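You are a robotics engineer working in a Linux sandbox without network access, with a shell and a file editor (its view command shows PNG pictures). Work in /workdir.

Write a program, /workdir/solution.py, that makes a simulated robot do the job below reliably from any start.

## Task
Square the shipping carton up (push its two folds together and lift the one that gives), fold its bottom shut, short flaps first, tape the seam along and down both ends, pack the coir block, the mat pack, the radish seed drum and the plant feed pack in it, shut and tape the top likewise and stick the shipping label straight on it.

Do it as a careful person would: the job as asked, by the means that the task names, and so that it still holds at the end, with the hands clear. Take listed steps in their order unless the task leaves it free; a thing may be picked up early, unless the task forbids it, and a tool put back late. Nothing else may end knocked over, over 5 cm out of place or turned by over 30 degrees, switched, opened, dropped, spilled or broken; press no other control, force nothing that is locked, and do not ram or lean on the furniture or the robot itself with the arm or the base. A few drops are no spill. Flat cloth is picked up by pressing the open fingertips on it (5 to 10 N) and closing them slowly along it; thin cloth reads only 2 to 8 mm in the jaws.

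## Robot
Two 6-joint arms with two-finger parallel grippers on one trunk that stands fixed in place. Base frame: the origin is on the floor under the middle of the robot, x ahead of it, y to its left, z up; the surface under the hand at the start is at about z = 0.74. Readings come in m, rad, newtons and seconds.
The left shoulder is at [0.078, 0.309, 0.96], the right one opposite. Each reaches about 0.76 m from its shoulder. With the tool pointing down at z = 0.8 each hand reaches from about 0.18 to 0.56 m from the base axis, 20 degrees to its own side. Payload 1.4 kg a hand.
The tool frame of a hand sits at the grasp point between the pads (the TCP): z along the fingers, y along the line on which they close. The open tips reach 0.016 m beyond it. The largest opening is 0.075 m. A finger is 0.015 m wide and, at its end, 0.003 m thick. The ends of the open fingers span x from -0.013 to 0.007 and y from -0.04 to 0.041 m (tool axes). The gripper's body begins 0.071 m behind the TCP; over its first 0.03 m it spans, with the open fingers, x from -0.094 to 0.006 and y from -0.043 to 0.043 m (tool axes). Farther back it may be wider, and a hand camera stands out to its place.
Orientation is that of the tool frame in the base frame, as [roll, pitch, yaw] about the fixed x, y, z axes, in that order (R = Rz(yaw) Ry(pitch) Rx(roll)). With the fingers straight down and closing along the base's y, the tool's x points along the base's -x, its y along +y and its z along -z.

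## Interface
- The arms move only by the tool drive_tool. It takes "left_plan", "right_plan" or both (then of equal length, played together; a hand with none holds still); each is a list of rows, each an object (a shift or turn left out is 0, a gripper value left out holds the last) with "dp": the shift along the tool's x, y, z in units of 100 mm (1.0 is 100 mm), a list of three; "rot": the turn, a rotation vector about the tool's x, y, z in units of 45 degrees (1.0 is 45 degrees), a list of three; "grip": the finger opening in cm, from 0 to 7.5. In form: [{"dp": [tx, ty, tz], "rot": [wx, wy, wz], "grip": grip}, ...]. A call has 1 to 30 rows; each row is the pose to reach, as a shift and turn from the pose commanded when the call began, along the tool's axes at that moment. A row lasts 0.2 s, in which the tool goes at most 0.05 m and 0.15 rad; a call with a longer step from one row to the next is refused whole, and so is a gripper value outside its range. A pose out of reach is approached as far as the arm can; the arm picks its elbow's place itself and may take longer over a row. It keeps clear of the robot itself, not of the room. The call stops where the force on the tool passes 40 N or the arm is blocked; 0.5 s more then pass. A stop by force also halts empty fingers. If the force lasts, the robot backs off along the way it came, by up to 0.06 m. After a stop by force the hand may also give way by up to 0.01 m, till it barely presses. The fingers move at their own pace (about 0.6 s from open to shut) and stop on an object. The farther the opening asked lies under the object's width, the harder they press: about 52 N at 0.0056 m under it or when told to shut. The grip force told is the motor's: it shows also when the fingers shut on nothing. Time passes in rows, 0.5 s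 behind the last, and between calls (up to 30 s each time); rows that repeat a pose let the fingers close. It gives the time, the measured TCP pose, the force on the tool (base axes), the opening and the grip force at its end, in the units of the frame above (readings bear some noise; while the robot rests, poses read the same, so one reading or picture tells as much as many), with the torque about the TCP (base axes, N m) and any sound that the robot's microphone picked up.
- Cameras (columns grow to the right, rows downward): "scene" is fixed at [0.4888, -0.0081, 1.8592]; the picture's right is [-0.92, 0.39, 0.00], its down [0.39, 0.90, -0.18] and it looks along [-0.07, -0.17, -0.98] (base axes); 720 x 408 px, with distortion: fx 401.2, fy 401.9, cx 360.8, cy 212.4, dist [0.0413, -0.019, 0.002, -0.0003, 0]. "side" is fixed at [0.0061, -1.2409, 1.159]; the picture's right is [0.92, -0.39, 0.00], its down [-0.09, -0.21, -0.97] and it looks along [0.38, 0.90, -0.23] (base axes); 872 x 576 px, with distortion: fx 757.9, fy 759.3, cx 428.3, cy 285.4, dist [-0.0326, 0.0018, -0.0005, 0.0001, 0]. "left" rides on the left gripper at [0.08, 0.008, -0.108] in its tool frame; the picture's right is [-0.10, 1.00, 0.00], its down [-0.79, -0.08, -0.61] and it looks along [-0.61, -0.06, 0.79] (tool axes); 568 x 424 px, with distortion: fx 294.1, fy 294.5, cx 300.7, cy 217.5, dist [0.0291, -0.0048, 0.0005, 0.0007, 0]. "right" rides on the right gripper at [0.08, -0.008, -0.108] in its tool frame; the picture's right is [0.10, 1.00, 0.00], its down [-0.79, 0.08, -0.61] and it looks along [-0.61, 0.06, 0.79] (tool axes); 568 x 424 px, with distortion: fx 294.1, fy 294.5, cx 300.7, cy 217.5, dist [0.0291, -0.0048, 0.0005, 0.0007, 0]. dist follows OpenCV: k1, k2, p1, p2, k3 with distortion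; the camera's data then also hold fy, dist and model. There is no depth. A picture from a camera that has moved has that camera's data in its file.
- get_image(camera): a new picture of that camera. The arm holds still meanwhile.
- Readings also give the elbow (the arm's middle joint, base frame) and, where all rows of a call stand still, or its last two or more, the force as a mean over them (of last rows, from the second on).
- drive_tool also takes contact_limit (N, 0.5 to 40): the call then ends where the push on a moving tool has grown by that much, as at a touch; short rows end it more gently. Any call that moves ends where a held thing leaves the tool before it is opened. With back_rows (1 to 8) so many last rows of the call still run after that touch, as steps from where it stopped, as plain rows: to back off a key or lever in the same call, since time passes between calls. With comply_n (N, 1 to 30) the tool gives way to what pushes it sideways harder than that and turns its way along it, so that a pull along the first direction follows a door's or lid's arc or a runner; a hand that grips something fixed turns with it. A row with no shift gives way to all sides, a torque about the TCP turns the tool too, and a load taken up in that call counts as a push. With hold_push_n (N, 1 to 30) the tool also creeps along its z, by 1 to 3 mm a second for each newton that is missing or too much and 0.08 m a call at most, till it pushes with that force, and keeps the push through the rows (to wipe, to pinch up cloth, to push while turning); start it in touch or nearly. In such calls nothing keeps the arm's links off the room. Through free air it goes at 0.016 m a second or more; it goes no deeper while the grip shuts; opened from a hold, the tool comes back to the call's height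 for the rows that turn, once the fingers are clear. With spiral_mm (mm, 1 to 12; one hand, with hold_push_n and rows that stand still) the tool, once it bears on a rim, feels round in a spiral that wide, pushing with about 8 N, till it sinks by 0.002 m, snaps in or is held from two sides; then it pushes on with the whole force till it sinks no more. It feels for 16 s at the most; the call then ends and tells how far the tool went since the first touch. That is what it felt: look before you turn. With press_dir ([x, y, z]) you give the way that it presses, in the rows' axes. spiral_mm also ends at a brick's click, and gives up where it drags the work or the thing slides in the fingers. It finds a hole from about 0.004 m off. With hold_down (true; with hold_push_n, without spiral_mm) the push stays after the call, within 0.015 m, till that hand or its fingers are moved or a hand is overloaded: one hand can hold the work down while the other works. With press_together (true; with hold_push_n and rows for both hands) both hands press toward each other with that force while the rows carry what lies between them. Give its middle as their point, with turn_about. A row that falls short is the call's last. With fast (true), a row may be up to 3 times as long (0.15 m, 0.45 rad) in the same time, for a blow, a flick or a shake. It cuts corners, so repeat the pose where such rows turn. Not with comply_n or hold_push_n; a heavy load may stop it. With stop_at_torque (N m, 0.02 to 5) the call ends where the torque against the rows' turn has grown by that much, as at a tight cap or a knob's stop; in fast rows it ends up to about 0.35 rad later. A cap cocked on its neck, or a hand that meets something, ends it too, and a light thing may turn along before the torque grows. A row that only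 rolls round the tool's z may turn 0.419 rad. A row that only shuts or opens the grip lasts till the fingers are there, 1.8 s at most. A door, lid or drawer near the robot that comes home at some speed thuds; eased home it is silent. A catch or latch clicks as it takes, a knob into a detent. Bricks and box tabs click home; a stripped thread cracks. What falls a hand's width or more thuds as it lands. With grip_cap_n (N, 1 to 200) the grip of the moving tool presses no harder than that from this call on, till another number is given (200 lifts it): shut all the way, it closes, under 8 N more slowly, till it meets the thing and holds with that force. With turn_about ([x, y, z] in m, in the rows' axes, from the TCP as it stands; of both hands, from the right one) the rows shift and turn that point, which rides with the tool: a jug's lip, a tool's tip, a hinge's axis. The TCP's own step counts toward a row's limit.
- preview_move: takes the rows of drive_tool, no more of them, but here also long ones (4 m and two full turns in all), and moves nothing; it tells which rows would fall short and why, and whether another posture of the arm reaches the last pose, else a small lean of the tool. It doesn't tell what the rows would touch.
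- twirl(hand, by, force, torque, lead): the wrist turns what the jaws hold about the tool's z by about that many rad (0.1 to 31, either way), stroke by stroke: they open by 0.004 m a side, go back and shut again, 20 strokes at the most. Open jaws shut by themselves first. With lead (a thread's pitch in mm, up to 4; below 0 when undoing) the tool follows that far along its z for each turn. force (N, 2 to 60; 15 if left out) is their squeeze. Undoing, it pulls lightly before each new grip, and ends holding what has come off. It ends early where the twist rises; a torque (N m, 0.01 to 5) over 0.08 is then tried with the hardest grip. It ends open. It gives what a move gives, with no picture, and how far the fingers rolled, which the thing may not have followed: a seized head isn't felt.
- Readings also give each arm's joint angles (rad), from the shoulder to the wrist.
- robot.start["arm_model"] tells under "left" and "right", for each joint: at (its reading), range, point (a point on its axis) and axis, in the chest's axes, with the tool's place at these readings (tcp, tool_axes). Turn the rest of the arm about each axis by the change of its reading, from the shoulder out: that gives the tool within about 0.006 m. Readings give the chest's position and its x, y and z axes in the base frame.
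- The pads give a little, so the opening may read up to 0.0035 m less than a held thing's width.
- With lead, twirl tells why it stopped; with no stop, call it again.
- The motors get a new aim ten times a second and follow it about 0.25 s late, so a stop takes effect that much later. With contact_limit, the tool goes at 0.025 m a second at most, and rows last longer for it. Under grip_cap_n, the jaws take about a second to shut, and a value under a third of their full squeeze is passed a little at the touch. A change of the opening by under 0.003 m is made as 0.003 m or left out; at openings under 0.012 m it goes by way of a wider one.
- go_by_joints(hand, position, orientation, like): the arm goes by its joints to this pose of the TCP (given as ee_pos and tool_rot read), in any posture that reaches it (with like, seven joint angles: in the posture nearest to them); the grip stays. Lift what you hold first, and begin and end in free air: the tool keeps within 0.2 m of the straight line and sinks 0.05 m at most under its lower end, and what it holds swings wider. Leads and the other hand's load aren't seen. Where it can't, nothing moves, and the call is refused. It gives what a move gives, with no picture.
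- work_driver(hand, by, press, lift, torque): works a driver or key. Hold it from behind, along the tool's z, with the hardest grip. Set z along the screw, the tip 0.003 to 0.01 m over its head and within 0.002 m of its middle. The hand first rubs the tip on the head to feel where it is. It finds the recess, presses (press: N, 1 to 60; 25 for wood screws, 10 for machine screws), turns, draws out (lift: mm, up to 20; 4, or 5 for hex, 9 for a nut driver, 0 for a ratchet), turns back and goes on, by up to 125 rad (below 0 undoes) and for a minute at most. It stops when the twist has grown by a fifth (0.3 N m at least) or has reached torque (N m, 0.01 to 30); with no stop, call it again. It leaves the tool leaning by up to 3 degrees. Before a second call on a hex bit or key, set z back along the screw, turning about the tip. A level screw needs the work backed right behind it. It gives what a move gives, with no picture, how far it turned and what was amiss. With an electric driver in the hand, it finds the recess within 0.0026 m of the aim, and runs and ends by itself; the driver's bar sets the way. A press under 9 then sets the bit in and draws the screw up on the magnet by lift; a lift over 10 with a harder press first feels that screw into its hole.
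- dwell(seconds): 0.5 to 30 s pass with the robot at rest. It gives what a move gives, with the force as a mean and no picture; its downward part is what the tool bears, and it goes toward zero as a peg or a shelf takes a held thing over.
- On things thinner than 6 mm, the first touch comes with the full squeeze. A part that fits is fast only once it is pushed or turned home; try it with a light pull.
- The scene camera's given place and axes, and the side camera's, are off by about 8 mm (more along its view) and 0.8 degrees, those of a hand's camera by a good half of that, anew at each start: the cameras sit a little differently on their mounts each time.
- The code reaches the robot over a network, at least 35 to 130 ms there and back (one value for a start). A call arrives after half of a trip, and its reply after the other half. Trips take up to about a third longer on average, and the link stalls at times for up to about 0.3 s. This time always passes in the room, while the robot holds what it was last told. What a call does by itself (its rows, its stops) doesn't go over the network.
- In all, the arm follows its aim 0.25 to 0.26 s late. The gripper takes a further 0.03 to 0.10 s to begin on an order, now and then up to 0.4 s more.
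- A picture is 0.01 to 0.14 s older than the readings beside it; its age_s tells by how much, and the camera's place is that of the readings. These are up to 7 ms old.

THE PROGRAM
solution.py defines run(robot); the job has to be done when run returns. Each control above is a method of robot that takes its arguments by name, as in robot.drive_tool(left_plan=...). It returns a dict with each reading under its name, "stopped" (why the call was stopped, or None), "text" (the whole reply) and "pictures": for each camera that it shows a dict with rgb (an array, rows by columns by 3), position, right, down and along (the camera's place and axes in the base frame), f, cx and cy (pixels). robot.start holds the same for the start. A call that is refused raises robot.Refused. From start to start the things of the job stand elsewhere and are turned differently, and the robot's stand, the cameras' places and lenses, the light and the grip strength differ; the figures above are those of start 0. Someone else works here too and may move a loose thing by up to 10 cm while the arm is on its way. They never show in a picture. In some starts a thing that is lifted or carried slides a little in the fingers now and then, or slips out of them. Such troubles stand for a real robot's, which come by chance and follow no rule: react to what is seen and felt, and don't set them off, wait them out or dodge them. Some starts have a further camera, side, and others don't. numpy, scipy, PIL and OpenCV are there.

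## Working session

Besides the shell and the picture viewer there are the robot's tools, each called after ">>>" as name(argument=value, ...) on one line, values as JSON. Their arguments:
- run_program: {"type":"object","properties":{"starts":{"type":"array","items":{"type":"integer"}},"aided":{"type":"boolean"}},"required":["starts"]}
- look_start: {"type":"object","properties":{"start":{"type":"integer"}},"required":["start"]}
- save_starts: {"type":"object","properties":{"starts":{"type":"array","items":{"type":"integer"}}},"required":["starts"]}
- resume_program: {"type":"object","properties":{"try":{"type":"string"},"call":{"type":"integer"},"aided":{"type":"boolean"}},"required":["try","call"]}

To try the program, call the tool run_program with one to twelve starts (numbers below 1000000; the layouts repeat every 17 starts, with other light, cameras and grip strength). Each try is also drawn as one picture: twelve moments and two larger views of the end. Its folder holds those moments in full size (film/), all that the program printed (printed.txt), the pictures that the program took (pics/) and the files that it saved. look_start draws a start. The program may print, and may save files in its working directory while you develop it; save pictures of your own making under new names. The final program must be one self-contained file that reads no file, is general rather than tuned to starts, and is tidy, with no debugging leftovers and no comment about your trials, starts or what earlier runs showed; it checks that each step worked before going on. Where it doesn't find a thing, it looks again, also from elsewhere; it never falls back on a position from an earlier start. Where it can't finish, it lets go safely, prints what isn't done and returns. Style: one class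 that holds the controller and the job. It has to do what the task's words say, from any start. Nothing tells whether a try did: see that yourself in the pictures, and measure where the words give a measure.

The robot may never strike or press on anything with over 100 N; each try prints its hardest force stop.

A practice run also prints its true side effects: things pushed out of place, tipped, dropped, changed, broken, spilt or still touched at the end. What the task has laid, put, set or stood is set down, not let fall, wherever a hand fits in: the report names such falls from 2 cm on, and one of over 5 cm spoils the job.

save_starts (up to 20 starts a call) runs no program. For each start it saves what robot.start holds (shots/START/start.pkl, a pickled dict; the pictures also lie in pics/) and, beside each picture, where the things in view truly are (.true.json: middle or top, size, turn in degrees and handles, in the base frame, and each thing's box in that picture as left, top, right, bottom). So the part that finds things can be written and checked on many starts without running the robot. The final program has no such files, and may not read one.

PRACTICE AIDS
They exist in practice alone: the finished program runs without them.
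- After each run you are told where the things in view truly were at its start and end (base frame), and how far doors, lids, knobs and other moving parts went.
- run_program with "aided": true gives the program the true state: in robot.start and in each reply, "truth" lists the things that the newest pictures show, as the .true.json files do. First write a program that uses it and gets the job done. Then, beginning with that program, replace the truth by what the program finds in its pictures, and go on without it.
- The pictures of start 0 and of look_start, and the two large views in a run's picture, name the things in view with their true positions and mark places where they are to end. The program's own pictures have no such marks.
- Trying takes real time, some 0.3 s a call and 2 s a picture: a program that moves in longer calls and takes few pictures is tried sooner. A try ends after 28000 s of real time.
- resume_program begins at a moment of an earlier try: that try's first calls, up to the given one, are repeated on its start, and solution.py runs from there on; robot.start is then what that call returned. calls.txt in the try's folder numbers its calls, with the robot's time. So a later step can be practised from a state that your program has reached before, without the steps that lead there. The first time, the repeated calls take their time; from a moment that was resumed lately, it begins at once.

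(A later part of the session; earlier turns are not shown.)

View /workdir/v/a.png

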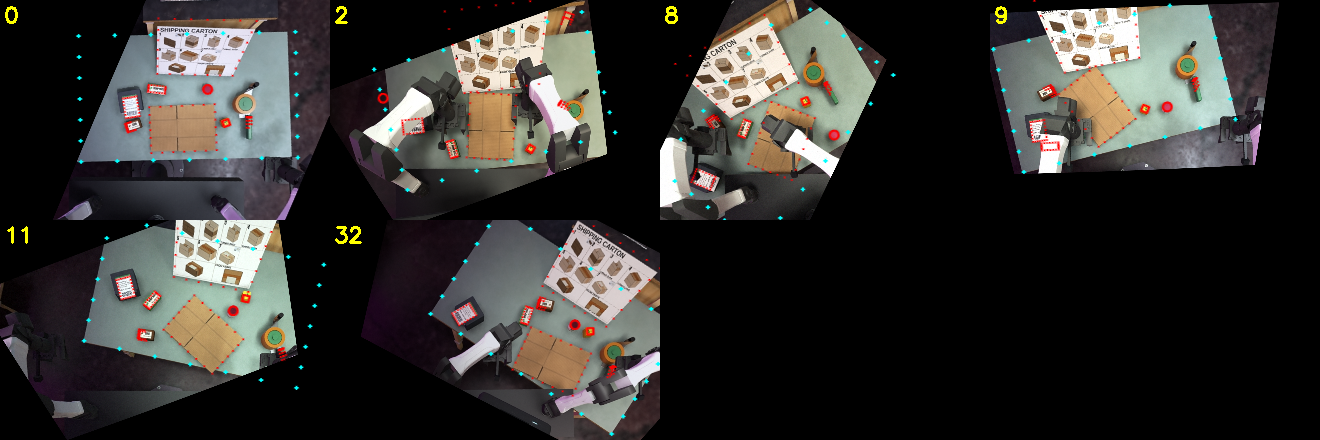

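```bash
cd /workdir
cp -r src old/src_052
cat > a.py <<'E'
from off import *
for n in range(54):
    g=scene(n); f=lambda k:('%s %3d,%3d,%4d'%(k[:2],*(g.things[k].p[:2]*100),heading(g.things[k].R[:,0])) if k in g.things else ' '*15)
    if n<17 or n in (23,25,28,32,35,42,49): print('%2d'%n,*[f(k) for k in ['leaflet','feeder','gun','carton']],*[('%3d,%3d'%tuple(g.things[k].p[:2]*100) if k in g.things else '       ') for k in GOODS],sep='|')
E
python3 a.py
```

```text
 0|               |fe  56, 13,   9|gu  42,-49,   0|ca  41,-14, -89| 43, 12| 63,  0| 63,-27| 45,-37
 1|               |fe  43, 38,  14|               |ca  49,  0, -76| 69, 12| 53, 29| 74, -7| 72,-17
 2|               |               |               |ca  41, -2,  -2| 60, 20| 28, 18| 48,-25| 28,-23
 3|               |fe  40, 32, -11|               |ca  33,-17, -90| 51,  8| 36, 16| 58,-25| 59,-14
 4|               |               |               |               | 65,  4| 44,  6| 66,-22| 34,-41
 5|               |fe  44, 31,  -2|gu  35,-48,   2|ca  40, -7, -92| 59, 15| 62,  3| 60,-32| 61,-23
 6|               |               |               |ca  50,-10, -81| 76, 16| 38, 17| 51,-32| 71,-17
 7|               |fe  35, 33,   2|               |ca  35, -4, -75| 61, 34| 50, 21| 26,-30| 50,-24
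 8|               |               |               |ca  33, 18, -21| 43, 53| 40, 37| 36, -9| 53,  5
 9|               |fe  41, 53,   9|               |ca  52, 24,  38| 59, 51| 35, 36| 51,-12| 50,  0
10|               |fe  28, 39,   6|gu  46,-39,  -4|ca  48,  0, -65| 48, 42| 27, 23| 65, 10| 70,-20
11|               |               |gu  32,-68,  14|ca  47,-25,-132| 46,  5| 65,  2| 59,-41| 67,-48
12|               |fe  43, 30,   1|               |ca  41, -8, -89| 47, 16| 62,  0| 50,-35| 65,-27
13|               |               |               |ca  38,  0, -65| 57, 12| 62, 25| 41,-24| 56,-19
14|               |fe  43, 36, -11|               |ca  44,-11, -87| 50, 21| 32, 18| 55,-32| 27,-25
15|               |fe  34, 47, -14|               |ca  48, -1, -71| 67, 22| 56, 25| 70,  3| 73, -5
16|               |fe  51, 33,  -1|               |ca  36, -2, -93| 60, 19| 31, 25| 56,  9| 51,-25
23|               |fe  39, 32,   9|               |ca  38, -2, -81| 65, 25| 26, 26| 40,-24| 60, -8
25|               |fe  14, 56,  67|               |               | 43, 53| 40, 37| 36, -9| 53,  5
28|               |               |               |ca  34,-12,-132| 34, 17| 52, 14| 46,-28| 54,-35
32|               |               |gu  23,-64, -25|ca  33,-35,-116| 63,-32| 57,-21| 51,-47| 48,-55
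35|               |               |gu  11,-68, -26|               | 57,-40| 58,-16| 47,-58| 39,-63
42|               |               |               |ca  33, 18, -21| 43, 53| 40, 37| 36, -9| 53,  5
49|               |               |gu  23,-64, -25|ca  33,-35,-116| 63,-32| 57,-21| 51,-47| 48,-55
```

>>> save_starts(starts=[54,55,56,57,58,59,60,61,62,63,64,65,66,67,68,69,70,71,72,73])

```text
shots/54: start.pkl, pics/000_scene.true.json, pics/000_right.true.json, pics/000_left.true.json, pics/000_side.true.json
shots/55: start.pkl, pics/000_scene.true.json, pics/000_right.true.json, pics/000_left.true.json, pics/000_side.true.json
shots/56: start.pkl, pics/000_scene.true.json, pics/000_right.true.json, pics/000_left.true.json, pics/000_side.true.json
shots/57: start.pkl, pics/000_scene.true.json, pics/000_right.true.json, pics/000_left.true.json, pics/000_side.true.json
shots/58: start.pkl, pics/000_scene.true.json, pics/000_right.true.json, pics/000_left.true.json, pics/000_side.true.json
shots/59: start.pkl, pics/000_scene.true.json, pics/000_right.true.json, pics/000_left.true.json, pics/000_side.true.json
shots/60: start.pkl, pics/000_scene.true.json, pics/000_right.true.json, pics/000_left.true.json, pics/000_side.true.json
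shots/61: start.pkl, pics/000_scene.true.json, pics/000_right.true.json, pics/000_left.true.json, pics/000_side.true.json
shots/62: start.pkl, pics/000_scene.true.json, pics/000_right.true.json, pics/000_left.true.json, pics/000_side.true.json
shots/63: start.pkl, pics/000_scene.true.json, pics/000_right.true.json, pics/000_left.true.json, pics/000_side.true.json
shots/64: start.pkl, pics/000_scene.true.json, pics/000_right.true.json, pics/000_left.true.json, pics/000_side.true.json
shots/65: start.pkl, pics/000_scene.true.json, pics/000_right.true.json, pics/000_left.true.json, pics/000_side.true.json
shots/66: start.pkl, pics/000_scene.true.json, pics/000_right.true.json, pics/000_left.true.json, pics/000_side.true.json
shots/67: start.pkl, pics/000_scene.true.json, pics/000_right.true.json, pics/000_left.true.json, pics/000_side.true.json
shots/68: start.pkl, pics/000_scene.true.json, pics/000_right.true.json, pics/000_left.true.json, pics/000_side.true.json
shots/69: start.pkl, pics/000_scene.true.json, pics/000_right.true.json, pics/000_left.true.json, pics/000_side.true.json
shots/70: start.pkl, pics/000_scene.true.json, pics/000_right.true.json, pics/000_left.true.json, pics/000_side.true.json
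shots/71: start.pkl, pics/000_scene.true.json, pics/000_right.true.json, pics/000_left.true.json, pics/000_side.true.json
shots/72: start.pkl, pics/000_scene.true.json, pics/000_right.true.json, pics/000_left.true.json, pics/000_side.true.json
shots/73: start.pkl, pics/000_scene.true.json, pics/000_right.true.json, pics/000_left.true.json, pics/000_side.true.json
```

>>> save_starts(starts=[74,75,76,77,78,79,80,81,82,83,84,85,86,87,88,89,90,91,92,93])

```text
shots/74: start.pkl, pics/000_scene.true.json, pics/000_right.true.json, pics/000_left.true.json, pics/000_side.true.json
shots/75: start.pkl, pics/000_scene.true.json, pics/000_right.true.json, pics/000_left.true.json, pics/000_side.true.json
shots/76: start.pkl, pics/000_scene.true.json, pics/000_right.true.json, pics/000_left.true.json, pics/000_side.true.json
shots/77: start.pkl, pics/000_scene.true.json, pics/000_right.true.json, pics/000_left.true.json, pics/000_side.true.json
shots/78: start.pkl, pics/000_scene.true.json, pics/000_right.true.json, pics/000_left.true.json, pics/000_side.true.json
shots/79: start.pkl, pics/000_scene.true.json, pics/000_right.true.json, pics/000_left.true.json, pics/000_side.true.json
shots/80: start.pkl, pics/000_scene.true.json, pics/000_right.true.json, pics/000_left.true.json, pics/000_side.true.json
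shots/81: start.pkl, pics/000_scene.true.json, pics/000_right.true.json, pics/000_left.true.json, pics/000_side.true.json
shots/82: start.pkl, pics/000_scene.true.json, pics/000_right.true.json, pics/000_left.true.json, pics/000_side.true.json
shots/83: start.pkl, pics/000_scene.true.json, pics/000_right.true.json, pics/000_left.true.json, pics/000_side.true.json
shots/84: start.pkl, pics/000_scene.true.json, pics/000_right.true.json, pics/000_left.true.json, pics/000_side.true.json
shots/85: start.pkl, pics/000_scene.true.json, pics/000_right.true.json, pics/000_left.true.json, pics/000_side.true.json
shots/86: start.pkl, pics/000_scene.true.json, pics/000_right.true.json, pics/000_left.true.json, pics/000_side.true.json
shots/87: start.pkl, pics/000_scene.true.json, pics/000_right.true.json, pics/000_left.true.json, pics/000_side.true.json
shots/88: start.pkl, pics/000_scene.true.json, pics/000_right.true.json, pics/000_left.true.json, pics/000_side.true.json
shots/89: start.pkl, pics/000_scene.true.json, pics/000_right.true.json, pics/000_left.true.json, pics/000_side.true.json
shots/90: start.pkl, pics/000_scene.true.json, pics/000_right.true.json, pics/000_left.true.json, pics/000_side.true.json
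shots/91: start.pkl, pics/000_scene.true.json, pics/000_right.true.json, pics/000_left.true.json, pics/000_side.true.json
shots/92: start.pkl, pics/000_scene.true.json, pics/000_right.true.json, pics/000_left.true.json, pics/000_side.true.json
shots/93: start.pkl, pics/000_scene.true.json, pics/000_right.true.json, pics/000_left.true.json, pics/000_side.true.json
```

```bash
cd /workdir && cat > a.py <<'E'
from off import *
U={}
for n in range(94):
    T=truth(n); P={k:vec(*T[k]['centre'][:2]) for k in GOODS if k in T}
    for g in U.setdefault(n%17,[]):
        c=[k for k in P if k in g[0]]
        if c and max(norm(P[k]-g[0][k]) for k in c)<.004: g[0].update(P); g[1].append(n); break
    else: U[n%17].append((P,[n]))
for l,G in U.items(): print(l,*[str(g[1]).replace(' ','') for g in G])
E
python3 a.py
```

```text
0 [0,17,34,51,68,85]
1 [1,18,52,69,86] [35]
2 [2,19,36,53,70,87]
3 [3,20,37,54,71,88]
4 [4,21,38,55,72,89]
5 [5,22,39,56,73,90]
6 [6,40,57,74,91] [23]
7 [7,24,41,58,75,92]
8 [8,25,42,59,76,93]
9 [9,26,43,60,77]
10 [10,27,44,61,78]
11 [11,45,62,79] [28]
12 [12,29,46,63,80]
13 [13,30,47,64,81]
14 [14,31,48,65,82]
15 [15,66] [32,49,83]
16 [16,33,50,67,84]
```

```bash
cd /workdir
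python3 det.py $(seq 0 93) && cat > a.py <<'E'
from off import *
FF=pickle.load(open('/tmp/ff.pk','rb')); odd={23:23,28:28,32:32,49:32,83:32,35:35}; S={}
for a in [*range(17),23,28,32,35]:
    N=[n for n in range(94) if odd.get(n,n%17)==a]; G=[scene(n) for n in N]; z=G[0].table_z; th={}
    for g in G: th|={k:changed(t,p=t.p+(z-g.table_z)*Z) for k,t in g.things.items()}
    o=''
    for k in LOOKS:
        if k not in th:
            f=max((FF[n][k] for n in N),key=lambda f:f.score); th[k]=Record(kind=k,p=vec(*f.p[:2],z+{'gun':.029,'carton':.006}.get(k,0)),R=f.R)
            if k=='carton': th[k]=changed(th[k],angle=2,flaps={},R=rot(Z,wrap(heading(f.R[:,0])+90,180)-90))
            if k not in('table','leaflet'): o+=' %s%.2f'%(k[:3],f.score)
    S[a]=z,th
    print(a,*['%s %d,%d,%d'%(k[:2],*(th[k].p[:2]*100),heading(th[k].R[:,0])) for k in ['table','leaflet','feeder','gun']],o)
pickle.dump(S,open('scenes.pk','wb'))
E
python3 a.py; cat >> off.py <<'E'
SCENES=pickle.load(open('scenes.pk','rb'))
def full(n):
    s=shot(n); s.table_z,th=SCENES[n]; s.things=dict(th); s.table=s.things.pop('table')
    for h in SIDE: s.arms[h].q=vec(-75*DEG,-.35,2,.9,np.pi/2,0)
    return s
E
```

```text
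leaflet 0 true | unk 94 57@72 67@2 68@36 68@42 | false
carton 52 true 80@72 83@18 83@21 83@77 | unk 2 88@4 91@35 | false 74@33
table 85 true 57@36 58@2 58@10 58@78 | unk 0 | false 81@72 71@93 65@33 61@70 60@59
feeder 27 true 66@70 79@9 89@77 91@12 | unk 29 91@33 92@53 94@76 96@87 | false 65@27 63@78
gun 13 true 80@47 85@11 87@73 87@79 | unk 47 47@91 54@70 64@67 67@58 | false
coir blo 69 true 68@72 74@40 76@7 76@13 | unk 0 | false 47@2
mat pack 62 true 69@40 70@42 70@69 74@5 | unk 0 | false 74@87 70@65 61@92 61@67 61@57
radish s 69 true 84@27 85@92 88@44 89@54 | unk 0 | false 76@25 70@33 69@70 62@74 62@36
plant fe 74 true 62@89 76@49 76@79 79@45 | unk 0 | false
0 ta 58,-12,1 le 71,-21,-1 fe 56,13,9 gu 42,-49,0 
1 ta 66,4,14 le 77,5,13 fe 43,38,14 gu 56,-42,17  gun1.02
2 ta 52,-5,5 le 60,-8,5 fe 43,36,10 gu 33,-48,-3  gun1.00
3 ta 52,-3,9 le 65,-4,8 fe 40,32,-11 gu 44,-49,20 
4 ta 60,-21,-8 le 69,-33,-13 fe 59,21,5 gu 35,-63,6  gun1.02
5 ta 56,-8,-2 le 67,-10,-3 fe 44,31,-2 gu 35,-48,2 
6 ta 70,-2,8 le 77,-16,14 fe 50,24,9 gu 55,-53,25  gun1.02
7 ta 56,-6,0 le 60,0,9 fe 35,33,2 gu 42,-55,28  gun1.02
8 ta 48,27,29 le 56,26,28 fe 14,56,67 gu 58,-8,30  gun1.02
9 ta 66,16,12 le 75,22,10 fe 41,53,9 gu 60,-28,13 
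10 ta 58,5,8 le 69,7,8 fe 28,39,6 gu 46,-39,-4 
11 ta 63,-28,-11 le 73,-31,-9 fe 70,13,13 gu 32,-68,14  fee1.00
12 ta 59,-9,1 le 69,-10,2 fe 43,30,1 gu 39,-49,5 
13 ta 56,-3,-5 le 67,-2,-6 fe 43,30,-12 gu 27,-39,-9 
14 ta 52,-6,-7 le 63,-11,-5 fe 43,36,-11 gu 29,-50,13  gun0.99
15 ta 66,13,9 le 81,10,10 fe 34,47,-14 gu 62,-27,18  gun1.02
16 ta 57,2,4 le 69,-1,0 fe 51,33,-1 gu 47,-44,21  gun1.02
23 ta 55,3,9 le 62,-6,13 fe 39,32,9 gu 31,29,15  gun0.44
28 ta 51,-11,-12 le 60,-14,-10 fe 57,29,13 gu 52,22,42  fee1.00 gun0.43
32 ta 55,-38,-33 le 62,-48,-32 fe 57,7,-59 gu 23,-64,-25  fee1.02
35 ta 47,-42,-33 le 56,-49,-32 fe 56,-2,-32 gu 11,-68,-26  car0.91 fee1.01
```

```bash
cd /workdir && python3 - <<'E'
from off import *
S=SCENES
for a,b in((23,6),(28,11)):
    d=S[a][1]['carton'].p-S[b][1]['carton'].p; g=S[b][1]['gun']; S[a][1]['gun']=changed(g,p=g.p+d)
pickle.dump(S,open('scenes.pk','wb'))
E
cat > ed.py <<'E'
import glob
def sub(old,new,n=1):
    F=[f for f in glob.glob('/workdir/src/*.py')+['/workdir/dev.py'] if old in open(f).read()]
    c=sum(open(f).read().count(old) for f in F)
    if c!=n: print('!!! MATCHES',c,old[:70]); return
    for f in F: t=open(f).read(); open(f,'w').write(t.replace(old,new))
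def put(name,new):
    """replaces a whole def"""
    import re
    for f in glob.glob('/workdir/src/*.py'):
        t=open(f).read(); m=re.search(r'^( *)def '+name+r'\(.*\n((\1 .*)?\n)*',t,re.M)
        if m:
            old=m.group(0).rstrip('\n'); new=new.strip('\n')
            open(f,'w').write(t.replace(old,new) if new else t.replace(m.group(0),'')); return
    print('!!! NO DEF',name)
E
python3 - <<'E'
from ed import *
sub('from contextlib import suppress\n','from contextlib import suppress\nfrom copy import copy, deepcopy\n')
sub('''        self.reading = robot.start
''','''        self.reading = robot.start
        self.rehearsal = None
''')
sub('''        self.table_z = 0.74
''','''        self.table, self.table_z = None, 0.74
''')
sub('return inverse(*self.read_pose(hand), hand)[0]','return self.arms[hand].q if self.rehearsal else inverse(*self.read_pose(hand), hand)[0]')
sub('return self.reading[hand + "_finger_gap"]','return self.arms[hand].grip if self.rehearsal else self.reading[hand + "_finger_gap"]')
sub('''        marks, spans = np.linspace(0, legs, 4 * legs + 1), 0.01
''','''        if self.rehearsal:
            return self.imagine({hand: [state(hand, leg + 1) for leg in range(legs)] for hand in ways})
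        marks, spans = np.linspace(0, legs, 4 * legs + 1), 0.01
''')
sub('''        paths = {hand: [] for hand in states}
''','''        if self.rehearsal:
            return self.imagine(states)
        paths = {hand: [] for hand in states}
''')
sub('''            route = self.route(hand, q, max(self.gap(hand), goal.grip or 0))''','''            route = [q] if self.rehearsal else self.route(hand, q, max(self.gap(hand), goal.grip or 0))''')
sub('''    # ------------------------------------------------------------ planning
''','''    def wait(self, seconds):
        if not self.rehearsal:
            self.reading = self.robot.dwell(seconds=seconds)

    # ------------------------------------------------------------ planning

    def rehearse(self, steps, *arguments):
        """Goes through steps in thought, on a table without the goods. Tells how awkward they are and what they sweep."""
        twin = copy(self)
        twin.arms, twin.things = deepcopy(self.arms), {name: thing for name, thing in self.things.items() if name not in GOODS}
        twin.rehearsal = run = Record(room=1, gap=1, balls=[], boxes=[], arguments=arguments)
        steps(twin, *arguments)
        balls = np.vstack(run.balls)
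        return changed(run, cost=4 * max(1 - run.room / 0.2, 0) ** 2 + 6 * max(1 - run.gap / 0.02, 0) ** 2,
                       balls=balls[balls[:, 2] - balls[:, 3] < self.table_z + 0.08])

    def imagine(self, states):
        run = self.rehearsal
        for hand, rows in states.items():
            arm = self.arms[hand]
            q = np.array([row[0] for row in rows])
            arm.q, arm.grip, arm.push = rows[-1]
            balls = self.balls(hand, q)
            run.room = min(run.room, true_inverse(*true_forward(q, hand, arm.error), hand, arm.error)[1].min())
            run.gap = min(run.gap, self.clearance(hand, balls, ignore=("table", "carton", "gun", "arm")).min())
            run.balls.append(balls.reshape(-1, 4))
        self.imagine_carton()

    def imagine_carton(self):
        run, boxes = self.rehearsal, solid(self.things["carton"])
        points = np.vstack([lattice(box, 5) for box in boxes])
        run.gap = min(run.gap, self.inside_table(self.things["carton"].p) - 0.09,
                      *[box_distance(points, box).min() for box in ROBOT_BODY + solid(self.things["feeder"]) + solid(self.things["leaflet"])])
        run.boxes += boxes

    def note_carton(self, *stages):
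        """Keeps track of the poses that the carton goes through."""
        for stage in stages:
            self.things["carton"] = stage
            if self.rehearsal:
                self.imagine_carton()

    def inside_table(self, points):
        return (TABLE / 2 - np.abs((points - self.table.p) @ self.table.R)[..., :2]).min(-1)
''')
sub('''        gaps = [(centres[..., 2] - radii - self.table_z)[..., :blunt if "table" in touch else None].min(-1) + 0.005]
        gaps += [(box_distance(centres[..., 5:, :], box) - radii[..., 5:]).min(-1) - 0.005 for box in ROBOT_BODY]
''','''        gaps = [(box_distance(centres[..., 5:, :], box) - radii[..., 5:]).min(-1) - 0.005 for box in ROBOT_BODY]
        if "table" not in ignore:
            gaps.append((centres[..., 2] - radii - self.table_z)[..., :blunt if "table" in touch else None].min(-1) + 0.005)
''')
put('corners','''
def lattice(box, count=2):
    return box.centre + (np.column_stack(grid(*[np.linspace(-1, 1, count)] * 3)) * box.half) @ box.axes.T
''')
sub('corners(plate)','lattice(plate)',2)
sub('box.centre + (np.column_stack(grid(*[np.linspace(-1, 1, 7)] * 3)) * (box.half + 0.004)) @ box.axes.T','lattice(box._replace(half=box.half + 0.004), 7)')
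sub('self.robot.dwell(seconds=seconds)\n        self.move','self.wait(seconds)\n        self.move')
sub('self.reading = self.robot.dwell(seconds=0.5)','self.wait(0.5)')
sub('self.things["carton"] = stages[-1]','self.note_carton(*stages)')
sub('self.things["carton"] = changed(carton, angle=85, p=(fold + corner(85)) / 2)','self.note_carton(*[changed(carton, angle=angle, p=(fold + corner(angle)) / 2) for angle in (135, 85)])')
sub('self.things["carton"] = changed(carton, p=middles[-1] + 0.002 * Z, R=rot(across, 90) @ carton.R)','self.note_carton(*[changed(carton, p=p + 0.002 * Z, R=rot(across, turn) @ carton.R) for p, turn in zip(middles, turns)])')
sub('WORK_SPOT, WORK_YAW = vec(0.43, 0), -20\n','')
sub('frame = rot(Z, WORK_YAW + wrap(heading(carton.R[:, 2]) - 90 - WORK_YAW, 180))','frame = rot(Z, wrap(heading(carton.R[:, 2]) - 45, 180) - 45)')
sub('yaw = WORK_YAW + wrap(heading(carton.R[:, 0]) - WORK_YAW, 180)','yaw = wrap(heading(carton.R[:, 0]) + 45, 180) - 45')
sub('''        self.pic('side')
        self.move(0.08, **ways(slice(1, 4), 10)); self.pic('side')
        self.move(0.08, **ways(slice(4, None), 10)); self.pic('side')
''','''        self.move(0.08, **ways(slice(1, None), 10))
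''')
E
cat > a.py <<'E'
from off import *
import off
off.log=lambda *a:None
Packer.pic=lambda *a:None
s=full(5); far=vec(3,3,0)
for k in('feeder','leaflet','gun'): s.things[k]=changed(s.things[k],p=far)
s.inside_table=lambda p:1
def stand(t,x,y,yaw,end):
    R=rot(Z,yaw)@rot(X,90*end); t.things['carton']=Record(kind='carton',angle=90,R=R,p=vec(x,y,t.table_z+HEIGHT/2+(FLAP if end<0 else .004)),flaps={(w,-1):90 for w in WALLS} if end>0 else {})
def gun(t):
    a=t.arms['right']; g=WORKING_GRASP; a.held=np.c_[(GUN_BALLS[:, :3] - g.p) @ g.R, GUN_BALLS[:, 3]]; a.contact=(ROLLER-g.p)@g.R
def short(t,*a):
    for e in(-1,1): stand(t,*a,e); t.fold_flaps(137,0)
def long(t,*a):
    for e in(-1,1): stand(t,*a,e); t.fold_flaps(92,0)
def hold(t,*a):
    for e in(-1,1): stand(t,*a,e); t.things['carton'].flaps|={(w,e):55 for w in WALLS}; t.hold_flaps()
def tape(t,*a):
    gun(t)
    for e in(-1,1): stand(t,*a,e); t.tape_seam()
def tumble(t,*a):
    stand(t,*a,-1); t.things['carton'].flaps={(w,-1):90 for w in WALLS}; t.tumble(); t.tumble()
def square(t,x,y,yaw):
    t.things['carton']=changed(t.things['carton'],p=vec(x,y,t.table_z+.006),R=rot(Z,yaw)); t.square_up()
def ch(f,*a):
    try: r=s.rehearse(f,*a)
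    except Trouble: return '.'
    return 'x' if r.gap<0 else '.' if r.room<0 else str(min(int(r.room*10),9))
for f,yaws in[(globals()[n],{'short':range(-120,-59,15),'square':range(-135,-44,15),'tumble':range(-60,16,15)}.get(n,range(-65,-19,15))) for n in sys.argv[1:]]:
    print(f.__name__,list(yaws))
    for x in(.49,.43,.37,.33): print(x,*[''.join(ch(f,x,y,w) for w in yaws) for y in(.1,.05,0,-.05,-.1,-.15,-.2)])
E
time python3 a.py square short long hold tape tumble
```

```text
square [-135, -120, -105, -90, -75, -60, -45]
0.49 ....... ....... ....... ...00.. ...11.. ...31.. ...30..
0.43 ....0.. ....2.. ...040. ...251. ...352. ...542. ...631.
0.37 ....1x. ...02x. ...14x. ...35xx ..046xx ..165xx ..164xx
0.33 ....xx. ...0xx. ...2xx. ..03xx. ..15xx. ..26xx. ..36xx.
short [-120, -105, -90, -75, -60]
0.49 ..... ..0.. ..1.. ..0.. ..... ..... .....
0.43 021.. 0231. .242. .1320 ..120 ...0. .....
0.37 23430 23432 23432 23432 03432 .0231 .....
0.33 23442 34443 34443 34443 24432 02331 .0110
long [-65, -50, -35, -20]
0.49 .... .... .... .... .... .... ....
0.43 ...2 ...2 0..2 1..1 1... 0... ....
0.37 1.03 2.13 2024 2023 2003 10.0 0...
0.33 3013 3124 3234 3134 2123 2003 1..0
hold [-65, -50, -35, -20]
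0.49 3445 2444 1222 ..0. .... .... ....
0.43 4555 4555 4454 3332 000. .... ....
0.37 4555 5555 5555 4544 3432 000. ....
0.33 5555 5555 5555 5554 4443 2210 ....
tape [-65, -50, -35, -20]
0.49 .... .... .... .... .... .... ....
0.43 .... .... ...0 ...1 ...0 .... ....
0.37 ...x ...x ...x ...x ...x .... ....
0.33 ...x ...x ..xx ..xx ..xx ..xx ....
tumble [-60, -45, -30, -15, 0, 15]
0.49 ..120. ..021. ..11.. ..10.. .01... ..0... .10...
0.43 .1121. .1120. .111.. .x10.. ..00.. .01... x01...
0.37 .x221. .x010. .xx11. ..x0.. ..00.. ..0... .x....
0.33 ..xx1x ..xx1. ..xx1. ...x.. ...... ..x... ......
real	0m55.466s
user	0m55.509s
sys	0m0.063s
```

```bash
cd /workdir && cp a.py feas.py && python3 - <<'E'
import sys; sys.argv=sys.argv[:1]
exec(open('feas.py').read())
im=Packer.imagine; mv=Packer.move; tr=Packer.travel
def mv2(t,speed=0,joints=0,hold=0,**W):
    ln=sys._getframe(1).f_lineno
    for h,w in W.items():
        for k,x in enumerate(w if isinstance(w,list) else [w]):
            q,r=inverse(x.p,x.R,h); t.arms[h].q=q
            if r<.1: O.append('%s%d.%d J%s %.2f'%(h[0],ln,k,np.minimum(q-Q_LOW,Q_HIGH-q).argmin()+1 if np.minimum(q-Q_LOW,Q_HIGH-q).min()<=r+1e-9 else 'R',r))
    t.rehearsal.balls.append(np.zeros((1,4)))
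Packer.move=Packer.travel=mv2
for f,a in[(square,(.43,0,-105)),(square,(.49,0,-75)),(square,(.43,-.1,-120)),(tumble,(.43,0,-20)),(tumble,(.43,-.15,-35)),(tape,(.43,0,-20)),(long,(.43,-.15,-35))]:
    O=[]; ch(f,*a); print(f.__name__,a,O[:14])
E
```

```text
square (0.43, 0, -105) ['l677.0 J4 -0.46']
square (0.49, 0, -75) ['r1006.0 JR -0.04', 'r1007.0 JR 0.01', 'r1007.1 JR 0.01', 'r1009.0 JR 0.02']
square (0.43, -0.1, -120) ['l1006.0 JR -0.53', 'l1007.0 JR -0.50', 'l1007.1 JR -0.45', 'l1009.0 JR -0.45', 'l1003.0 JR -0.48', 'l1003.1 JR -0.49', 'l1003.2 JR -0.51', 'l1003.3 JR -0.53', 'l1003.4 JR -0.56', 'l1003.5 JR -0.57', 'l1012.0 JR -0.45', 'l1003.0 JR -0.49', 'l1003.1 JR -0.51', 'l1003.2 JR -0.53']
tumble (0.43, 0, -20) []
tumble (0.43, -0.15, -35) ['r1080.0 J3 0.09', 'r1085.0 J5 0.05', 'r1080.0 J3 0.09']
tape (0.43, 0, -20) ['l1245.1 J4 0.06']
long (0.43, -0.15, -35) ['l1148.0 JR -0.60', 'l1149.0 JR -0.37', 'l1118.0 JR -0.38', 'l1118.0 JR -0.24', 'l1118.0 JR -0.02', 'l1118.0 JR -0.02', 'l1118.0 JR -0.03', 'l1152.0 JR -0.02', 'l1152.1 JR -0.50', 'l1148.0 JR -0.24', 'l1149.0 JR -0.06', 'l1118.0 JR -0.07', 'l1118.0 JR 0.06', 'l1152.1 JR -0.16']
```

```bash
cd /workdir && python3 - <<'E'
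from ed import *
t=open('src/30_control.py').read().replace('    @staticmethod\n    def pair(','    def pair(');open('src/30_control.py','w').write(t)
put('pair','''
    def easer(self, hand, ways, pitches, skews=(0,), tilts=(0,)):
        """A function that turns poses about the fingertips, as little as the arm needs to get through the given ones."""
        skew, tilt, pitch = grid(skews, tilts, pitches)
        before, after = rot(Z, skew), rot(X, tilt) @ rot(Y, pitch)
        R = before[:, None] @ np.array([way.R for way in ways]) @ after[:, None]
        k = self.rate(hand, np.array([way.p + way.R @ TIP for way in ways]) - R @ TIP, R, ways[0].grip,
                      (skew ** 2 + tilt ** 2 + pitch ** 2 / 2) / 20 ** 2, ignore=("table", "carton", "arm"), ample=0.02, spare=0.2)[0].index
        return lambda way: by_tip(way.p + way.R @ TIP, before[k] @ way.R @ after[k], way.grip, way.push)
''')
put('square_up','''
    def slide(self, name, goal, offsets):
        """Presses fingertips on a thing and slides it to a goal. The offsets are theirs from its origin, halfway."""
        thing, parts, runs = self.things[name], vec(0, 0, 0.25, 0.5, 0.75, 1, 1), {}
        turn = wrap(heading(goal.R[:, 0]) - heading(thing.R[:, 0]))
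        places = thing.p + parts[:, None] * (goal.p - thing.p)
        for hand, offset in offsets.items():
            tips = places + rot(Z, (parts - 0.5) * turn) @ offset + vec(0.035, 0, 0, 0, 0, 0, 0.035)[:, None] * Z
            outward, tilt = heading(tips - arm_foot(hand)), np.arange(0, 86, 5)
            R = leaning(outward, tilt[:, None], outward)
            runs[hand] = self.rate(hand, tips - R @ TIP, R, 0.0, ((tilt - 15) / 40) ** 2, ("table",), (name, "arm"), spare=0.15)[0].ways
        self.travel(**{hand: run[0]._replace(grip=0.0) for hand, run in runs.items()})
        self.confirm(name, *runs)
        self.move(0.05, **{hand: [run[1], run[1]._replace(push=-9 * Z)] for hand, run in runs.items()})
        self.move(0.06, **{hand: [b._replace(push=3 * unit(b.p - a.p) - 9 * Z) for a, b in zip(run[1:], run[2:-1])]
                           for hand, run in runs.items()})
        self.move(0.06, **{hand: run[-2:] for hand, run in runs.items()})
        self.note(name, *[changed(thing, p=p, R=rot(Z, part * turn) @ thing.R) for p, part in zip(places, parts)])

    def square_up(self, force=26):
        """Pushes the two folds together, lifts the one that gives, and bends the creases far enough to stay square."""
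        carton = self.things["carton"]
        u, yaw = carton.R[:, 0], heading(carton.R[:, 0])
        lifter, roll = "right" if yaw < 0 else "left", wrap(yaw + 90, 180)
        fold = vec(*carton.p[:2], self.table_z + CARD) - (LENGTH + WIDTH * cos(carton.angle)) / 2 * u

        def corner(angle):
            return fold + (LENGTH + WIDTH * cos(angle)) * u + WIDTH * sin(angle) * Z

        def stop(angle, push=ZERO, off=ZERO):
            return by_tip(fold - 0.003 * u + off, leaning(yaw, 30 + angle / 8, roll), 0.0, push)

        def astride(angle, push=ZERO, off=ZERO):
            """One finger lies on the back wall, the other pushes the corner."""
            tilt = np.interp(angle, (10, 45, 110, 150), (10, 25, 28, 15))
            R, drop = leaning(yaw, -tilt, roll) @ rot(Y, -min(angle / 3, 15)), 0.06 * sin(tilt)
            beyond = max(-drop * sin(tilt) / cos(tilt), (CARD - (drop - CARD) * cos(angle)) / sin(angle))
            point = corner(angle) + (beyond - 0.03 * cos(tilt)) * u + (CARD - drop / 2) * Z - TIP_RADIUS * R[:, 2]
            return by_tip(point + off, R, 0.06, push)

        def beside(angle, push=ZERO, off=ZERO):
            R = leaning(yaw, 3, roll) @ rot(Y, -min(angle / 3, 15))
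            return by_tip(corner(angle) + (0.003 + angle / 15000) * u - 0.003 * Z + off, R, 0.0, push)

        def go(speed, stops=(), lifts=(), hold=0):
            ways = {OTHER[lifter]: list(map(ease_stop, stops)), lifter: list(map(ease_lift, lifts))}
            self.move(speed, hold=hold, **{hand: some for hand, some in ways.items() if some})

        def bend(hold, angles, down=0.0):
            forces = [max(4, 0 if down else 190 / angle) * unit(fold - corner(angle)) for angle in angles]
            go(0.05, [stop(angle, -(f @ u) * u - 3 * Z) for angle, f in zip(angles, forces)],
               [hold(angle, f - down * angle / 100 * Z) for angle, f in zip(angles, forces)])

        ease_stop = self.easer(OTHER[lifter], [stop(2, off=0.05 * Z - 0.015 * u), stop(100)], range(-25, 1, 5))
        ease_lift = self.easer(lifter, [beside(2, off=0.05 * Z + 0.015 * u), beside(85), astride(90), astride(136)], range(-15, 1, 5))
        flat, start = carton.angle < 14, max(carton.angle, 20)
        self.travel(**{OTHER[lifter]: ease_stop(stop(carton.angle, off=0.05 * Z - 0.02 * u)),
                       lifter: ease_lift(beside(2, off=0.05 * Z + 0.015 * u) if flat else astride(start, off=0.035 * (u + Z)))})
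        self.confirm("carton", *SIDE)
        self.settle(*SIDE)
        go(0.05, [stop(carton.angle, -Z, -0.015 * u), stop(carton.angle, 3 * flat * u - 2 * Z)],
           [beside(1, -Z, 0.015 * u), beside(1, -3 * u - Z)] * flat)
        if flat:
            go(0.04, [stop(2, force * u - 3 * Z)], [beside(2, -force * u)])
            go(0.02, lifts=[beside(11, -force * u)])
            bend(beside, (20, 30, 45, 60, 75, 85))
            go(0.1, [stop(2, -2 * Z)], [beside(angle, off=off * u) for angle, off in ((75, 0), (60, 0), (45, 0), (30, 0.005), (25, 0.03))])
            go(0.1, lifts=[beside(25, off=0.03 * u + 0.06 * Z), astride(40, off=0.03 * (u + Z))], hold=2)
        go(0.06, lifts=[astride(start + 8, off=0.018 * u), astride(start, off=0.01 * u)])
        bend(astride, np.linspace(start + 10, 100, 6), 4)
        go(0.1, [stop(100, off=0.03 * Z - 0.05 * u)])
        self.note("carton", changed(carton, angle=110, p=(fold + corner(110)) / 2))
        self.stow(OTHER[lifter], outward=35)
        go(0.05, lifts=[astride(angle, -u - 5 * Z) for angle in (112, 124, 136)], hold=2)
        go(0.06, lifts=[astride(angle, off=off * (u + Z)) for angle, off in ((130, 0), (110, 0.003), (95, 0.006), (85, 0.012), (80, 0.04))])
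        self.note("carton", *[changed(carton, angle=angle, p=(fold + corner(angle)) / 2) for angle in (135, 85)])
''')
put('note_carton','''
    def note(self, name, *stages):
        """Keeps track of the poses that a thing goes through."""
        for stage in stages:
            self.things[name] = stage
            if self.rehearsal:
                self.imagine_carton()
''')
sub('self.note_carton(','self.note("carton", ',2)
put('fold_flaps','''
    def fold_flaps(self, deepest, seconds):
        """Folds the flaps on the left and right and holds them there a while, since the card springs back.

        Each flap starts between open jaws, where the outer pad pushes it without sliding.
        """
        walls = {hand: self.wall_toward(side * Y) for hand, side in SIDE.items()}
        short = walls["left"] in SHORT
        starts = {hand: self.things["carton"].flaps.get((wall, self.lid().end), 0) for hand, wall in walls.items()}

        def plain(hand, angle, off=0.0, up=0.0):
            inward, side = heading(self.on_flap(walls[hand], 0)[1]), SIDE[hand]
            tilt = np.interp(angle, (100, 150), (18, 3)) if short else np.interp(angle, (15, 50), (18, 48))
            grip = np.interp(angle, (92, 110) if short else (40, 60), (0.04, 0)) * (up < 0.05)
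            R = leaning(inward, tilt, inward + 90 * side) @ rot(Y, angle / 12 - 22)
            apart = ZERO if short else 0.015 * min(angle / 45, 1) * rot(Z, inward - 90)[:, 0]
            return by_tip(self.on_flap(walls[hand], angle, 0.06, off - 0.003)[0] + up * Z - grip / 2 * side * R[:, 1] + apart, R, grip)

        def way_at(hand, *where):
            return eased[hand](plain(hand, *where))

        eased = {hand: self.easer(hand, [plain(hand, 0, 0.015, 0.045), plain(hand, 50), plain(hand, deepest), plain(hand, deepest / 3, 0, 0.05)],
                                  range(-25, 16, 5), range(-20, 21, 10), range(-10, 11, 5)) for hand in SIDE}
        self.travel(**{hand: way_at(hand, start, 0.015, 0.045) for hand, start in starts.items()})
        self.confirm("carton", *SIDE)
        self.move(0.06, **{hand: way_at(hand, start, 0.015) for hand, start in starts.items()})
        self.fold_pair(walls, min(starts.values()), deepest, 4.5 if short else 6.5, way_at)
        self.wait(seconds)
        self.move(0.08, **{hand: [way_at(hand, 0.7 * deepest)._replace(grip=0.0), way_at(hand, deepest / 3, 0, 0.05)] for hand in SIDE})
        for wall in walls.values():
            self.things["carton"] = changed(self.with_flap(wall, 0.6 * deepest), angle=88)
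''')
sub('def fold_pair(self, walls, deepest, force, way_at):','def fold_pair(self, walls, angle, deepest, force, way_at):')
sub('''        angle = 0
        for _ in range(14):
            target = min(angle + (22 if angle else 12), deepest)''','''        for stroke in range(14):
            target = min(max(angle, 1) + (22 if stroke else 11), deepest)''')
sub('angle = max(1, np.mean(reached))','angle = np.mean(reached)')
sub('''                self.pic('side')
                return force
''','''                return
''')
sub('WALLS = ("front", "right", "back", "left")\n','WALLS = ("front", "right", "back", "left")\nLONG, SHORT = WALLS[::2], WALLS[1::2]\n')
sub('product(("front", "back"), wrap','product(LONG, wrap')
sub('''        self.travel(left=way_at(start, 0, 0.03)._replace(grip=0.075))
        self.move(0.04, left=[way_at(angle, 20 * (angle - start) / (90 - start)) for angle in np.linspace(start, 90, 4)])
''','''        ways = [way_at(start, 0, 0.03)._replace(grip=0.075)] + [way_at(start + part * (90 - start), 20 * part) for part in np.linspace(0, 1, 4)]
        above, *ways = map(self.easer("left", ways, range(-40, 11, 5), range(-20, 21, 10), range(-10, 11, 5)), ways)
        self.travel(left=above)
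        self.confirm("carton", "left")
        self.move(0.04, left=ways)
        self.things["carton"] = changed(carton, flaps=carton.flaps | {(wall, lid.end): 90 for wall in WALLS})
''')
sub('start = np.mean([carton.flaps[wall, lid.end] for wall in walls])','start = min(np.mean([carton.flaps[wall, lid.end] for wall in walls]), 60)')
sub('''        self.travel(left=by_tip(lid.at(0, 0.058, 0.03), R, 0.07))
        self.move(0.05, left=by_tip(lid.at(0, 0.058, 0.004), R, 0.07, -15 * Z))
''','''        ways = [by_tip(lid.at(0, 0.058, 0.03), R, 0.07), by_tip(lid.at(0, 0.058, 0.004), R, 0.07, -15 * Z)]
        above, aside = map(self.easer("left", ways, range(-10, 11, 5), range(-10, 41, 10)), ways)
        self.travel(left=above)
        self.move(0.05, left=aside)
''')
E
cat >> src/40_look.py <<'E'

    def confirm(self, name, *hands):
        pass
E
time python3 feas.py square short long hold tape
```

```text
square [-135, -120, -105, -90, -75, -60, -45]
0.49 ....1.. ..012.. ...311. ..0422. ..3532. ..2432. ..3322.
0.43 ...23x. ...22xx .0144x. .0155xx .0265xx .0464xx .2263xx
0.37 ..133x. ..245x. ..456x. .0565.. .0665xx .1665xx .0564xx
0.33 .x23xx. .x45xx. .x55xx. .x56x.. .x56x.. xx56xxx xx56xxx
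short [-120, -105, -90, -75, -60]
0.49 21221 22222 22222 22222 12212 12211 01111
0.43 22212 23422 23432 22432 21222 11222 21221
0.37 23433 24442 24542 24442 33432 12332 22121
0.33 23443 34443 34543 34443 34432 23331 11222
long [-65, -50, -35, -20]
0.49 1222 1112 2132 2111 1112 1112 1101
0.43 1222 2222 3112 3223 3222 1211 2111
0.37 2223 3223 3324 3223 2223 2222 2122
0.33 3323 4224 4234 3234 3223 2123 1121
hold [-65, -50, -35, -20]
0.49 3445 2444 3222 1122 1112 1112 1112
0.43 4555 4555 4454 3332 2222 2221 1122
0.37 4555 5555 5555 4544 3432 2221 2222
0.33 5555 5555 5555 5554 4443 2231 2222
tape [-65, -50, -35, -20]
0.49 .... ..1. ..0. .01. ..0. .... ....
0.43 .0x. .201 .210 .021 .010 ..0. ....
0.37 .xxx xxxx 0xxx 1xxx 1xxx 1x1. .xx.
0.33 .xxx xxxx xxxx xxxx xxxx .xxx xxx.
real	1m50.277s
user	1m49.873s
sys	0m0.093s
```

```bash
cd /workdir && python3 - <<'E'
from ed import *
sub('if "snap" in str(self.reading.get("heard")):','if self.rehearsal or "snap" in str(self.reading.get("heard")):')
sub('''PLAIN_GRASP, WORKING_GRASP = Way(0.015 * X, DOWN), Way(0.035 * X, leaning(0, 10, 180))''','''WORKING_GRASP = Way(0.035 * X, leaning(0, 10, 180))''')
sub('''            run.balls.append(balls.reshape(-1, 4))
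''','''            run.balls.append(balls.reshape(-1, 4))
        run.apart = min(run.apart, ball_gap(self.balls("left"), self.balls("right")))
''')
sub('Record(room=1, gap=1, balls=[], boxes=[], arguments=arguments)','Record(room=1, gap=1, apart=1, balls=[], boxes=[], choice=choice)')
sub('def rehearse(self, steps, *arguments):','def rehearse(self, steps, choice):')
sub('steps(twin, *arguments)','steps(twin, choice)')
sub('''        return changed(run, cost=4 * max(1 - run.room / 0.2, 0) ** 2 + 6 * max(1 - run.gap / 0.02, 0) ** 2,
                       balls=''','''        lack = np.maximum(1 - vec(run.room / 0.15, run.gap / 0.015, run.apart / 0.015), 0)
        return changed(run, cost=5 * lack @ lack, balls=''')
put('take_gun','''
    def take_gun(self, grasp):
        gun, arm = self.things["gun"], self.arms["right"]
        self.travel(right=self.raised("right", Way(gun.p + gun.R @ grasp.p, gun.R @ grasp.R, 0.06), 0.06))
        gun = self.confirm("gun", "right")
        way = Way(gun.p + gun.R @ grasp.p, gun.R @ grasp.R)
        self.move(0.06, right=way)
        self.grasp("right", "gun", 0.022)
        arm.held = np.c_[(GUN_BALLS[:, :3] - grasp.p) @ grasp.R, GUN_BALLS[:, 3]]
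        arm.weight, arm.weight_at, arm.contact = 4.6, (vec(0.11, 0.015, 0) - grasp.p) @ grasp.R, (ROLLER - grasp.p) @ grasp.R
        self.move(0.08, right=self.raised("right", way, 0.05))
''')
put('lay_gun','')
put('parking_place','''
    def plain_grasp(self, *guns):
        """A grasp of the gun's handle from behind that serves at all these places."""
        tilt = np.arange(0, 66, 5)
        R = np.array([gun.R for gun in guns]) @ leaning(0, tilt[:, None], 0)
        best = self.rate("right", np.array([gun.p + 0.015 * gun.R[:, 0] for gun in guns]), R, 0.06, (tilt / 50) ** 2,
                         ("table",), ("gun", "arm", *GOODS), spare=0.2)[0]
        return Way(0.015 * X, leaning(0, tilt[best.index], 0))

    def parking_place(self):
        """A place for the gun, clear of the work, where the hand can take it from the roller's side."""
        gun = self.things["gun"]
        x, y, yaw = grid(np.arange(0.1, 0.6, 0.02), np.arange(-0.8, -0.2, 0.02), range(-40, 120, 10))
        p, R = np.c_[x, y, 0 * x + gun.p[2]], rot(Z, yaw)
        q, room = true_inverse(p + R @ WORKING_GRASP.p, R @ WORKING_GRASP.R, "right", self.arms["right"].error)
        keep = (room > 0.08) & (q[:, 5] > 0)
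        p, R, room = p[keep], R[keep], room[keep]
        centres, radii = p[:, None] + GUN_BALLS[:, :3] @ np.swapaxes(R, 1, 2), GUN_BALLS[:, 3]
        gap = (self.free_room(centres, ("gun", "carton", *GOODS)) - radii).min(1)
        crowd = sum((norm(centres - self.things[name].p) < 0.1).any(1) for name in GOODS if name in self.things)
        cost = 6 * np.maximum(1 - gap / 0.025, 0) ** 2 + 0.3 * crowd + 3 * norm(p - gun.p + 0.1 * (R - gun.R)[..., 0])
        k = self.rate("right", (p + R @ WORKING_GRASP.p)[:, None], (R @ WORKING_GRASP.R)[:, None], 0.06, cost,
                      ("table",), ("gun", "carton", "arm", *GOODS))[0].index
        log('   park', gap[k], room[k])
        return changed(gun, p=p[k], R=R[k])

    def shift_gun(self, place):
        self.take_gun(self.plain_grasp(self.things["gun"], place))
        self.put_down("right", place)
''')
sub('''    # ------------------------------------------------------------ the goods

''','''    # ------------------------------------------------------------ picking and placing

''')
put('pick','''
    def grasp(self, hand, name, width, force=200):
        """Shuts the fingers on a thing and notes how it lies in them."""
        way = self.aim(hand)
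        self.settle(hand)
        self.set_grip(hand, 0, force)
        if abs(self.gap(hand) - width) > 0.008 and not self.rehearsal:
            raise Trouble(f"the {name} is not in the fingers")
        thing = self.things.pop(name)
        self.arms[hand].load = Record(thing=thing, width=width, p=(way.p - thing.p) @ thing.R, R=thing.R.T @ way.R)

    def pick(self, name, hand, way):
        good, size = self.things[name], GOODS[name]
        self.travel(**{hand: self.raised(hand, way, 0.05)._replace(grip=0.075)})
        way = way._replace(p=way.p + self.confirm(name, hand).p - good.p)
        self.move(0.06, **{hand: way})
        self.grasp(hand, name, size[1], 12)
        balls = good.p + np.linspace(-0.5, 0.5, 3)[:, None] * (size[0] - size[1]) * good.R[:, 0] + size[2] / 2 * Z
        self.arms[hand].held = np.c_[(balls - way.p) @ way.R, [0.6 * size[1]] * 3]
        self.move(0.08, **{hand: self.raised(hand, way, 0.06)})
''')
put('release','''
    def release(self, hand, place, wider):
        arm = self.arms[hand]
        self.set_grip(hand, min(arm.load.width + wider, 0.075))
        arm.load, arm.held, arm.weight, arm.contact = None, np.zeros((0, 4)), 0.0, TIP
        self.things[place.kind] = place

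    def put_down(self, hand, place):
        arm = self.arms[hand]
        way = Way(place.p + place.R @ arm.load.p, place.R @ arm.load.R)
        self.travel(**{hand: self.raised(hand, way, 0.05)})
        self.move(0.05, **{hand: way})
        arm.weight = 0.0
        self.move(**{hand: way._replace(push=-2 * Z)})
        self.release(hand, place, 0.03)
        self.move(**{hand: self.raised(hand, way, 0.06)})
''')
sub('push=ZERO, contact=TIP, weight=0.0,','push=ZERO, contact=TIP, load=None, weight=0.0,')
sub('''        self.things = {}
''','''        self.things, self.zones = {}, {}
''')
sub('''    def inside_table(self, points):''','''    def zone_gap(self, points):
        """How far points are from what the steps to come will sweep."""
        gaps = [box_distance(points, box) for zone in self.zones.values() for box in zone.boxes]
        dots = np.insert(points, 3, 0, -1)[..., None, :]
        return np.min(gaps + [ball_gap(dots, some) for zone in self.zones.values() for some in np.array_split(zone.balls, 8)], 0)

    def free_room(self, points, ignore):
        boxes = [box for name, thing in self.things.items() if name not in ignore for box in solid(thing)]
        return np.min([self.zone_gap(points), self.inside_table(points), *[box_distance(points, box) for box in boxes]], 0)

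    def inside_table(self, points):''')
sub('''        run, boxes = self.rehearsal, solid(self.things["carton"])
''','''        run, carton = self.rehearsal, self.things["carton"]
        if carton is run.carton:
            return
        run.carton, boxes = carton, solid(carton)
''')
sub('self.inside_table(self.things["carton"].p) - 0.09','self.inside_table(carton.p) - 0.09')
sub('balls=[], boxes=[], choice=choice','balls=[], boxes=[], carton=None, choice=choice')
put('confirm','''
    def confirm(self, name, *hands):
        return self.things[name]
''')
put('cheapest','''
def cheapest(plan, choices, enough=0):
    """The cheapest of the plans that can be made for the choices, or the first one that is cheap enough."""
    plans, fault = [], Trouble("there is no room")
    for choice in choices:
        try:
            plans.append(plan(choice))
        except Trouble as trouble:
            fault = trouble
        if plans and plans[-1].cost < enough:
            break
    if not plans:
        raise fault
    return min(plans, key=lambda made: made.cost)
''')
E
cat > a.py <<'E'
from off import *
import off
off.log=lambda *a:None
Packer.pic=Packer.lab=lambda *a:None
def work(t,w):
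    c=Record(kind='carton',angle=88,flaps={},p=vec(*w.spot,t.table_z+HEIGHT/2+FLAP),R=rot(Z,-90)@rot(X,-90)); t.note('carton',c)
    for end in(-1,1):
        t.fold_flaps(137,0); t.carry_carton(end,w.spot,w.yaw); t.fold_flaps(92,0); t.stow('right')
        a=t.arms['right']; g=WORKING_GRASP; a.held=np.c_[(GUN_BALLS[:, :3] - g.p) @ g.R, GUN_BALLS[:, 3]]; a.contact=(ROLLER-g.p)@g.R
        t.hold_flaps(); t.tape_seam(); a.held=a.held[:0]
        if end<0: t.tumble(); t.tumble(); t.carry_carton(1,w.spot,-90)
for n,C in[(5,[(.43,0,-20),(.43,-.03,-25),(.44,0,-25)]),(0,[(.43,0,-20),(.43,-.04,-25)]),(8,[(.43,0,-20),(.43,.04,-25),(.42,-.04,-25)]),(32,[(.43,-.1,-30),(.42,-.15,-35)]),(35,[(.42,-.15,-35),(.41,-.18,-40)]),(7,[(.43,0,-20)]),(28,[(.43,0,-20)]),(2,[(.43,0,-20)])]:
  s=full(n)
  for x,y,w in C:
    t0=time.time()
    try: r=s.rehearse(work,Record(spot=vec(x,y),yaw=w)); log(n,x,y,w,r.cost,r.room,r.gap,r.apart,len(r.balls),len(r.boxes),time.time()-t0)
    except Trouble as e: log(n,x,y,w,e,[f.name for f in traceback.extract_tb(e.__traceback__)][3:5])
E
python3 a.py
```

```text
5 0.43 0 -20 2.249 0.148 0.007 0.009 271 468 1.307
5 0.43 -0.03 -25 0.799 0.136 0.018 0.009 297 468 1.298
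5 0.44 0 -25 3.455 0.049 0.011 0.009 244 468 1.298
0 0.43 0 -20 10.052 0.06 -0.003 0.009 253 468 1.352
0 0.43 -0.04 -25 4.284 0.106 0.003 0.009 179 468 1.294
8 0.43 0 -20 1.822 0.151 0.008 0.009 318 468 1.276
8 0.43 0.04 -25 2.785 0.182 0.005 0.009 277 468 1.264
8 0.42 -0.04 -25 0.883 0.126 0.017 0.009 314 468 1.285
32 0.43 -0.1 -30 4.426 0.095 0.003 0.009 201 468 1.266
32 0.42 -0.15 -35 106.325 0.031 0.003 -0.052 225 468 1.218
35 0.42 -0.15 -35 15.948 0.031 -0.008 0.009 204 468 1.189
35 0.41 -0.18 -40 10.19 -0.027 0.004 0.009 216 468 1.14
7 0.43 0 -20 2.058 0.073 0.026 0.009 273 468 1.274
28 0.43 0 -20 3.218 0.146 0.004 0.009 272 468 1.324
2 0.43 0 -20 2.067 0.082 0.011 0.009 273 468 1.35
```

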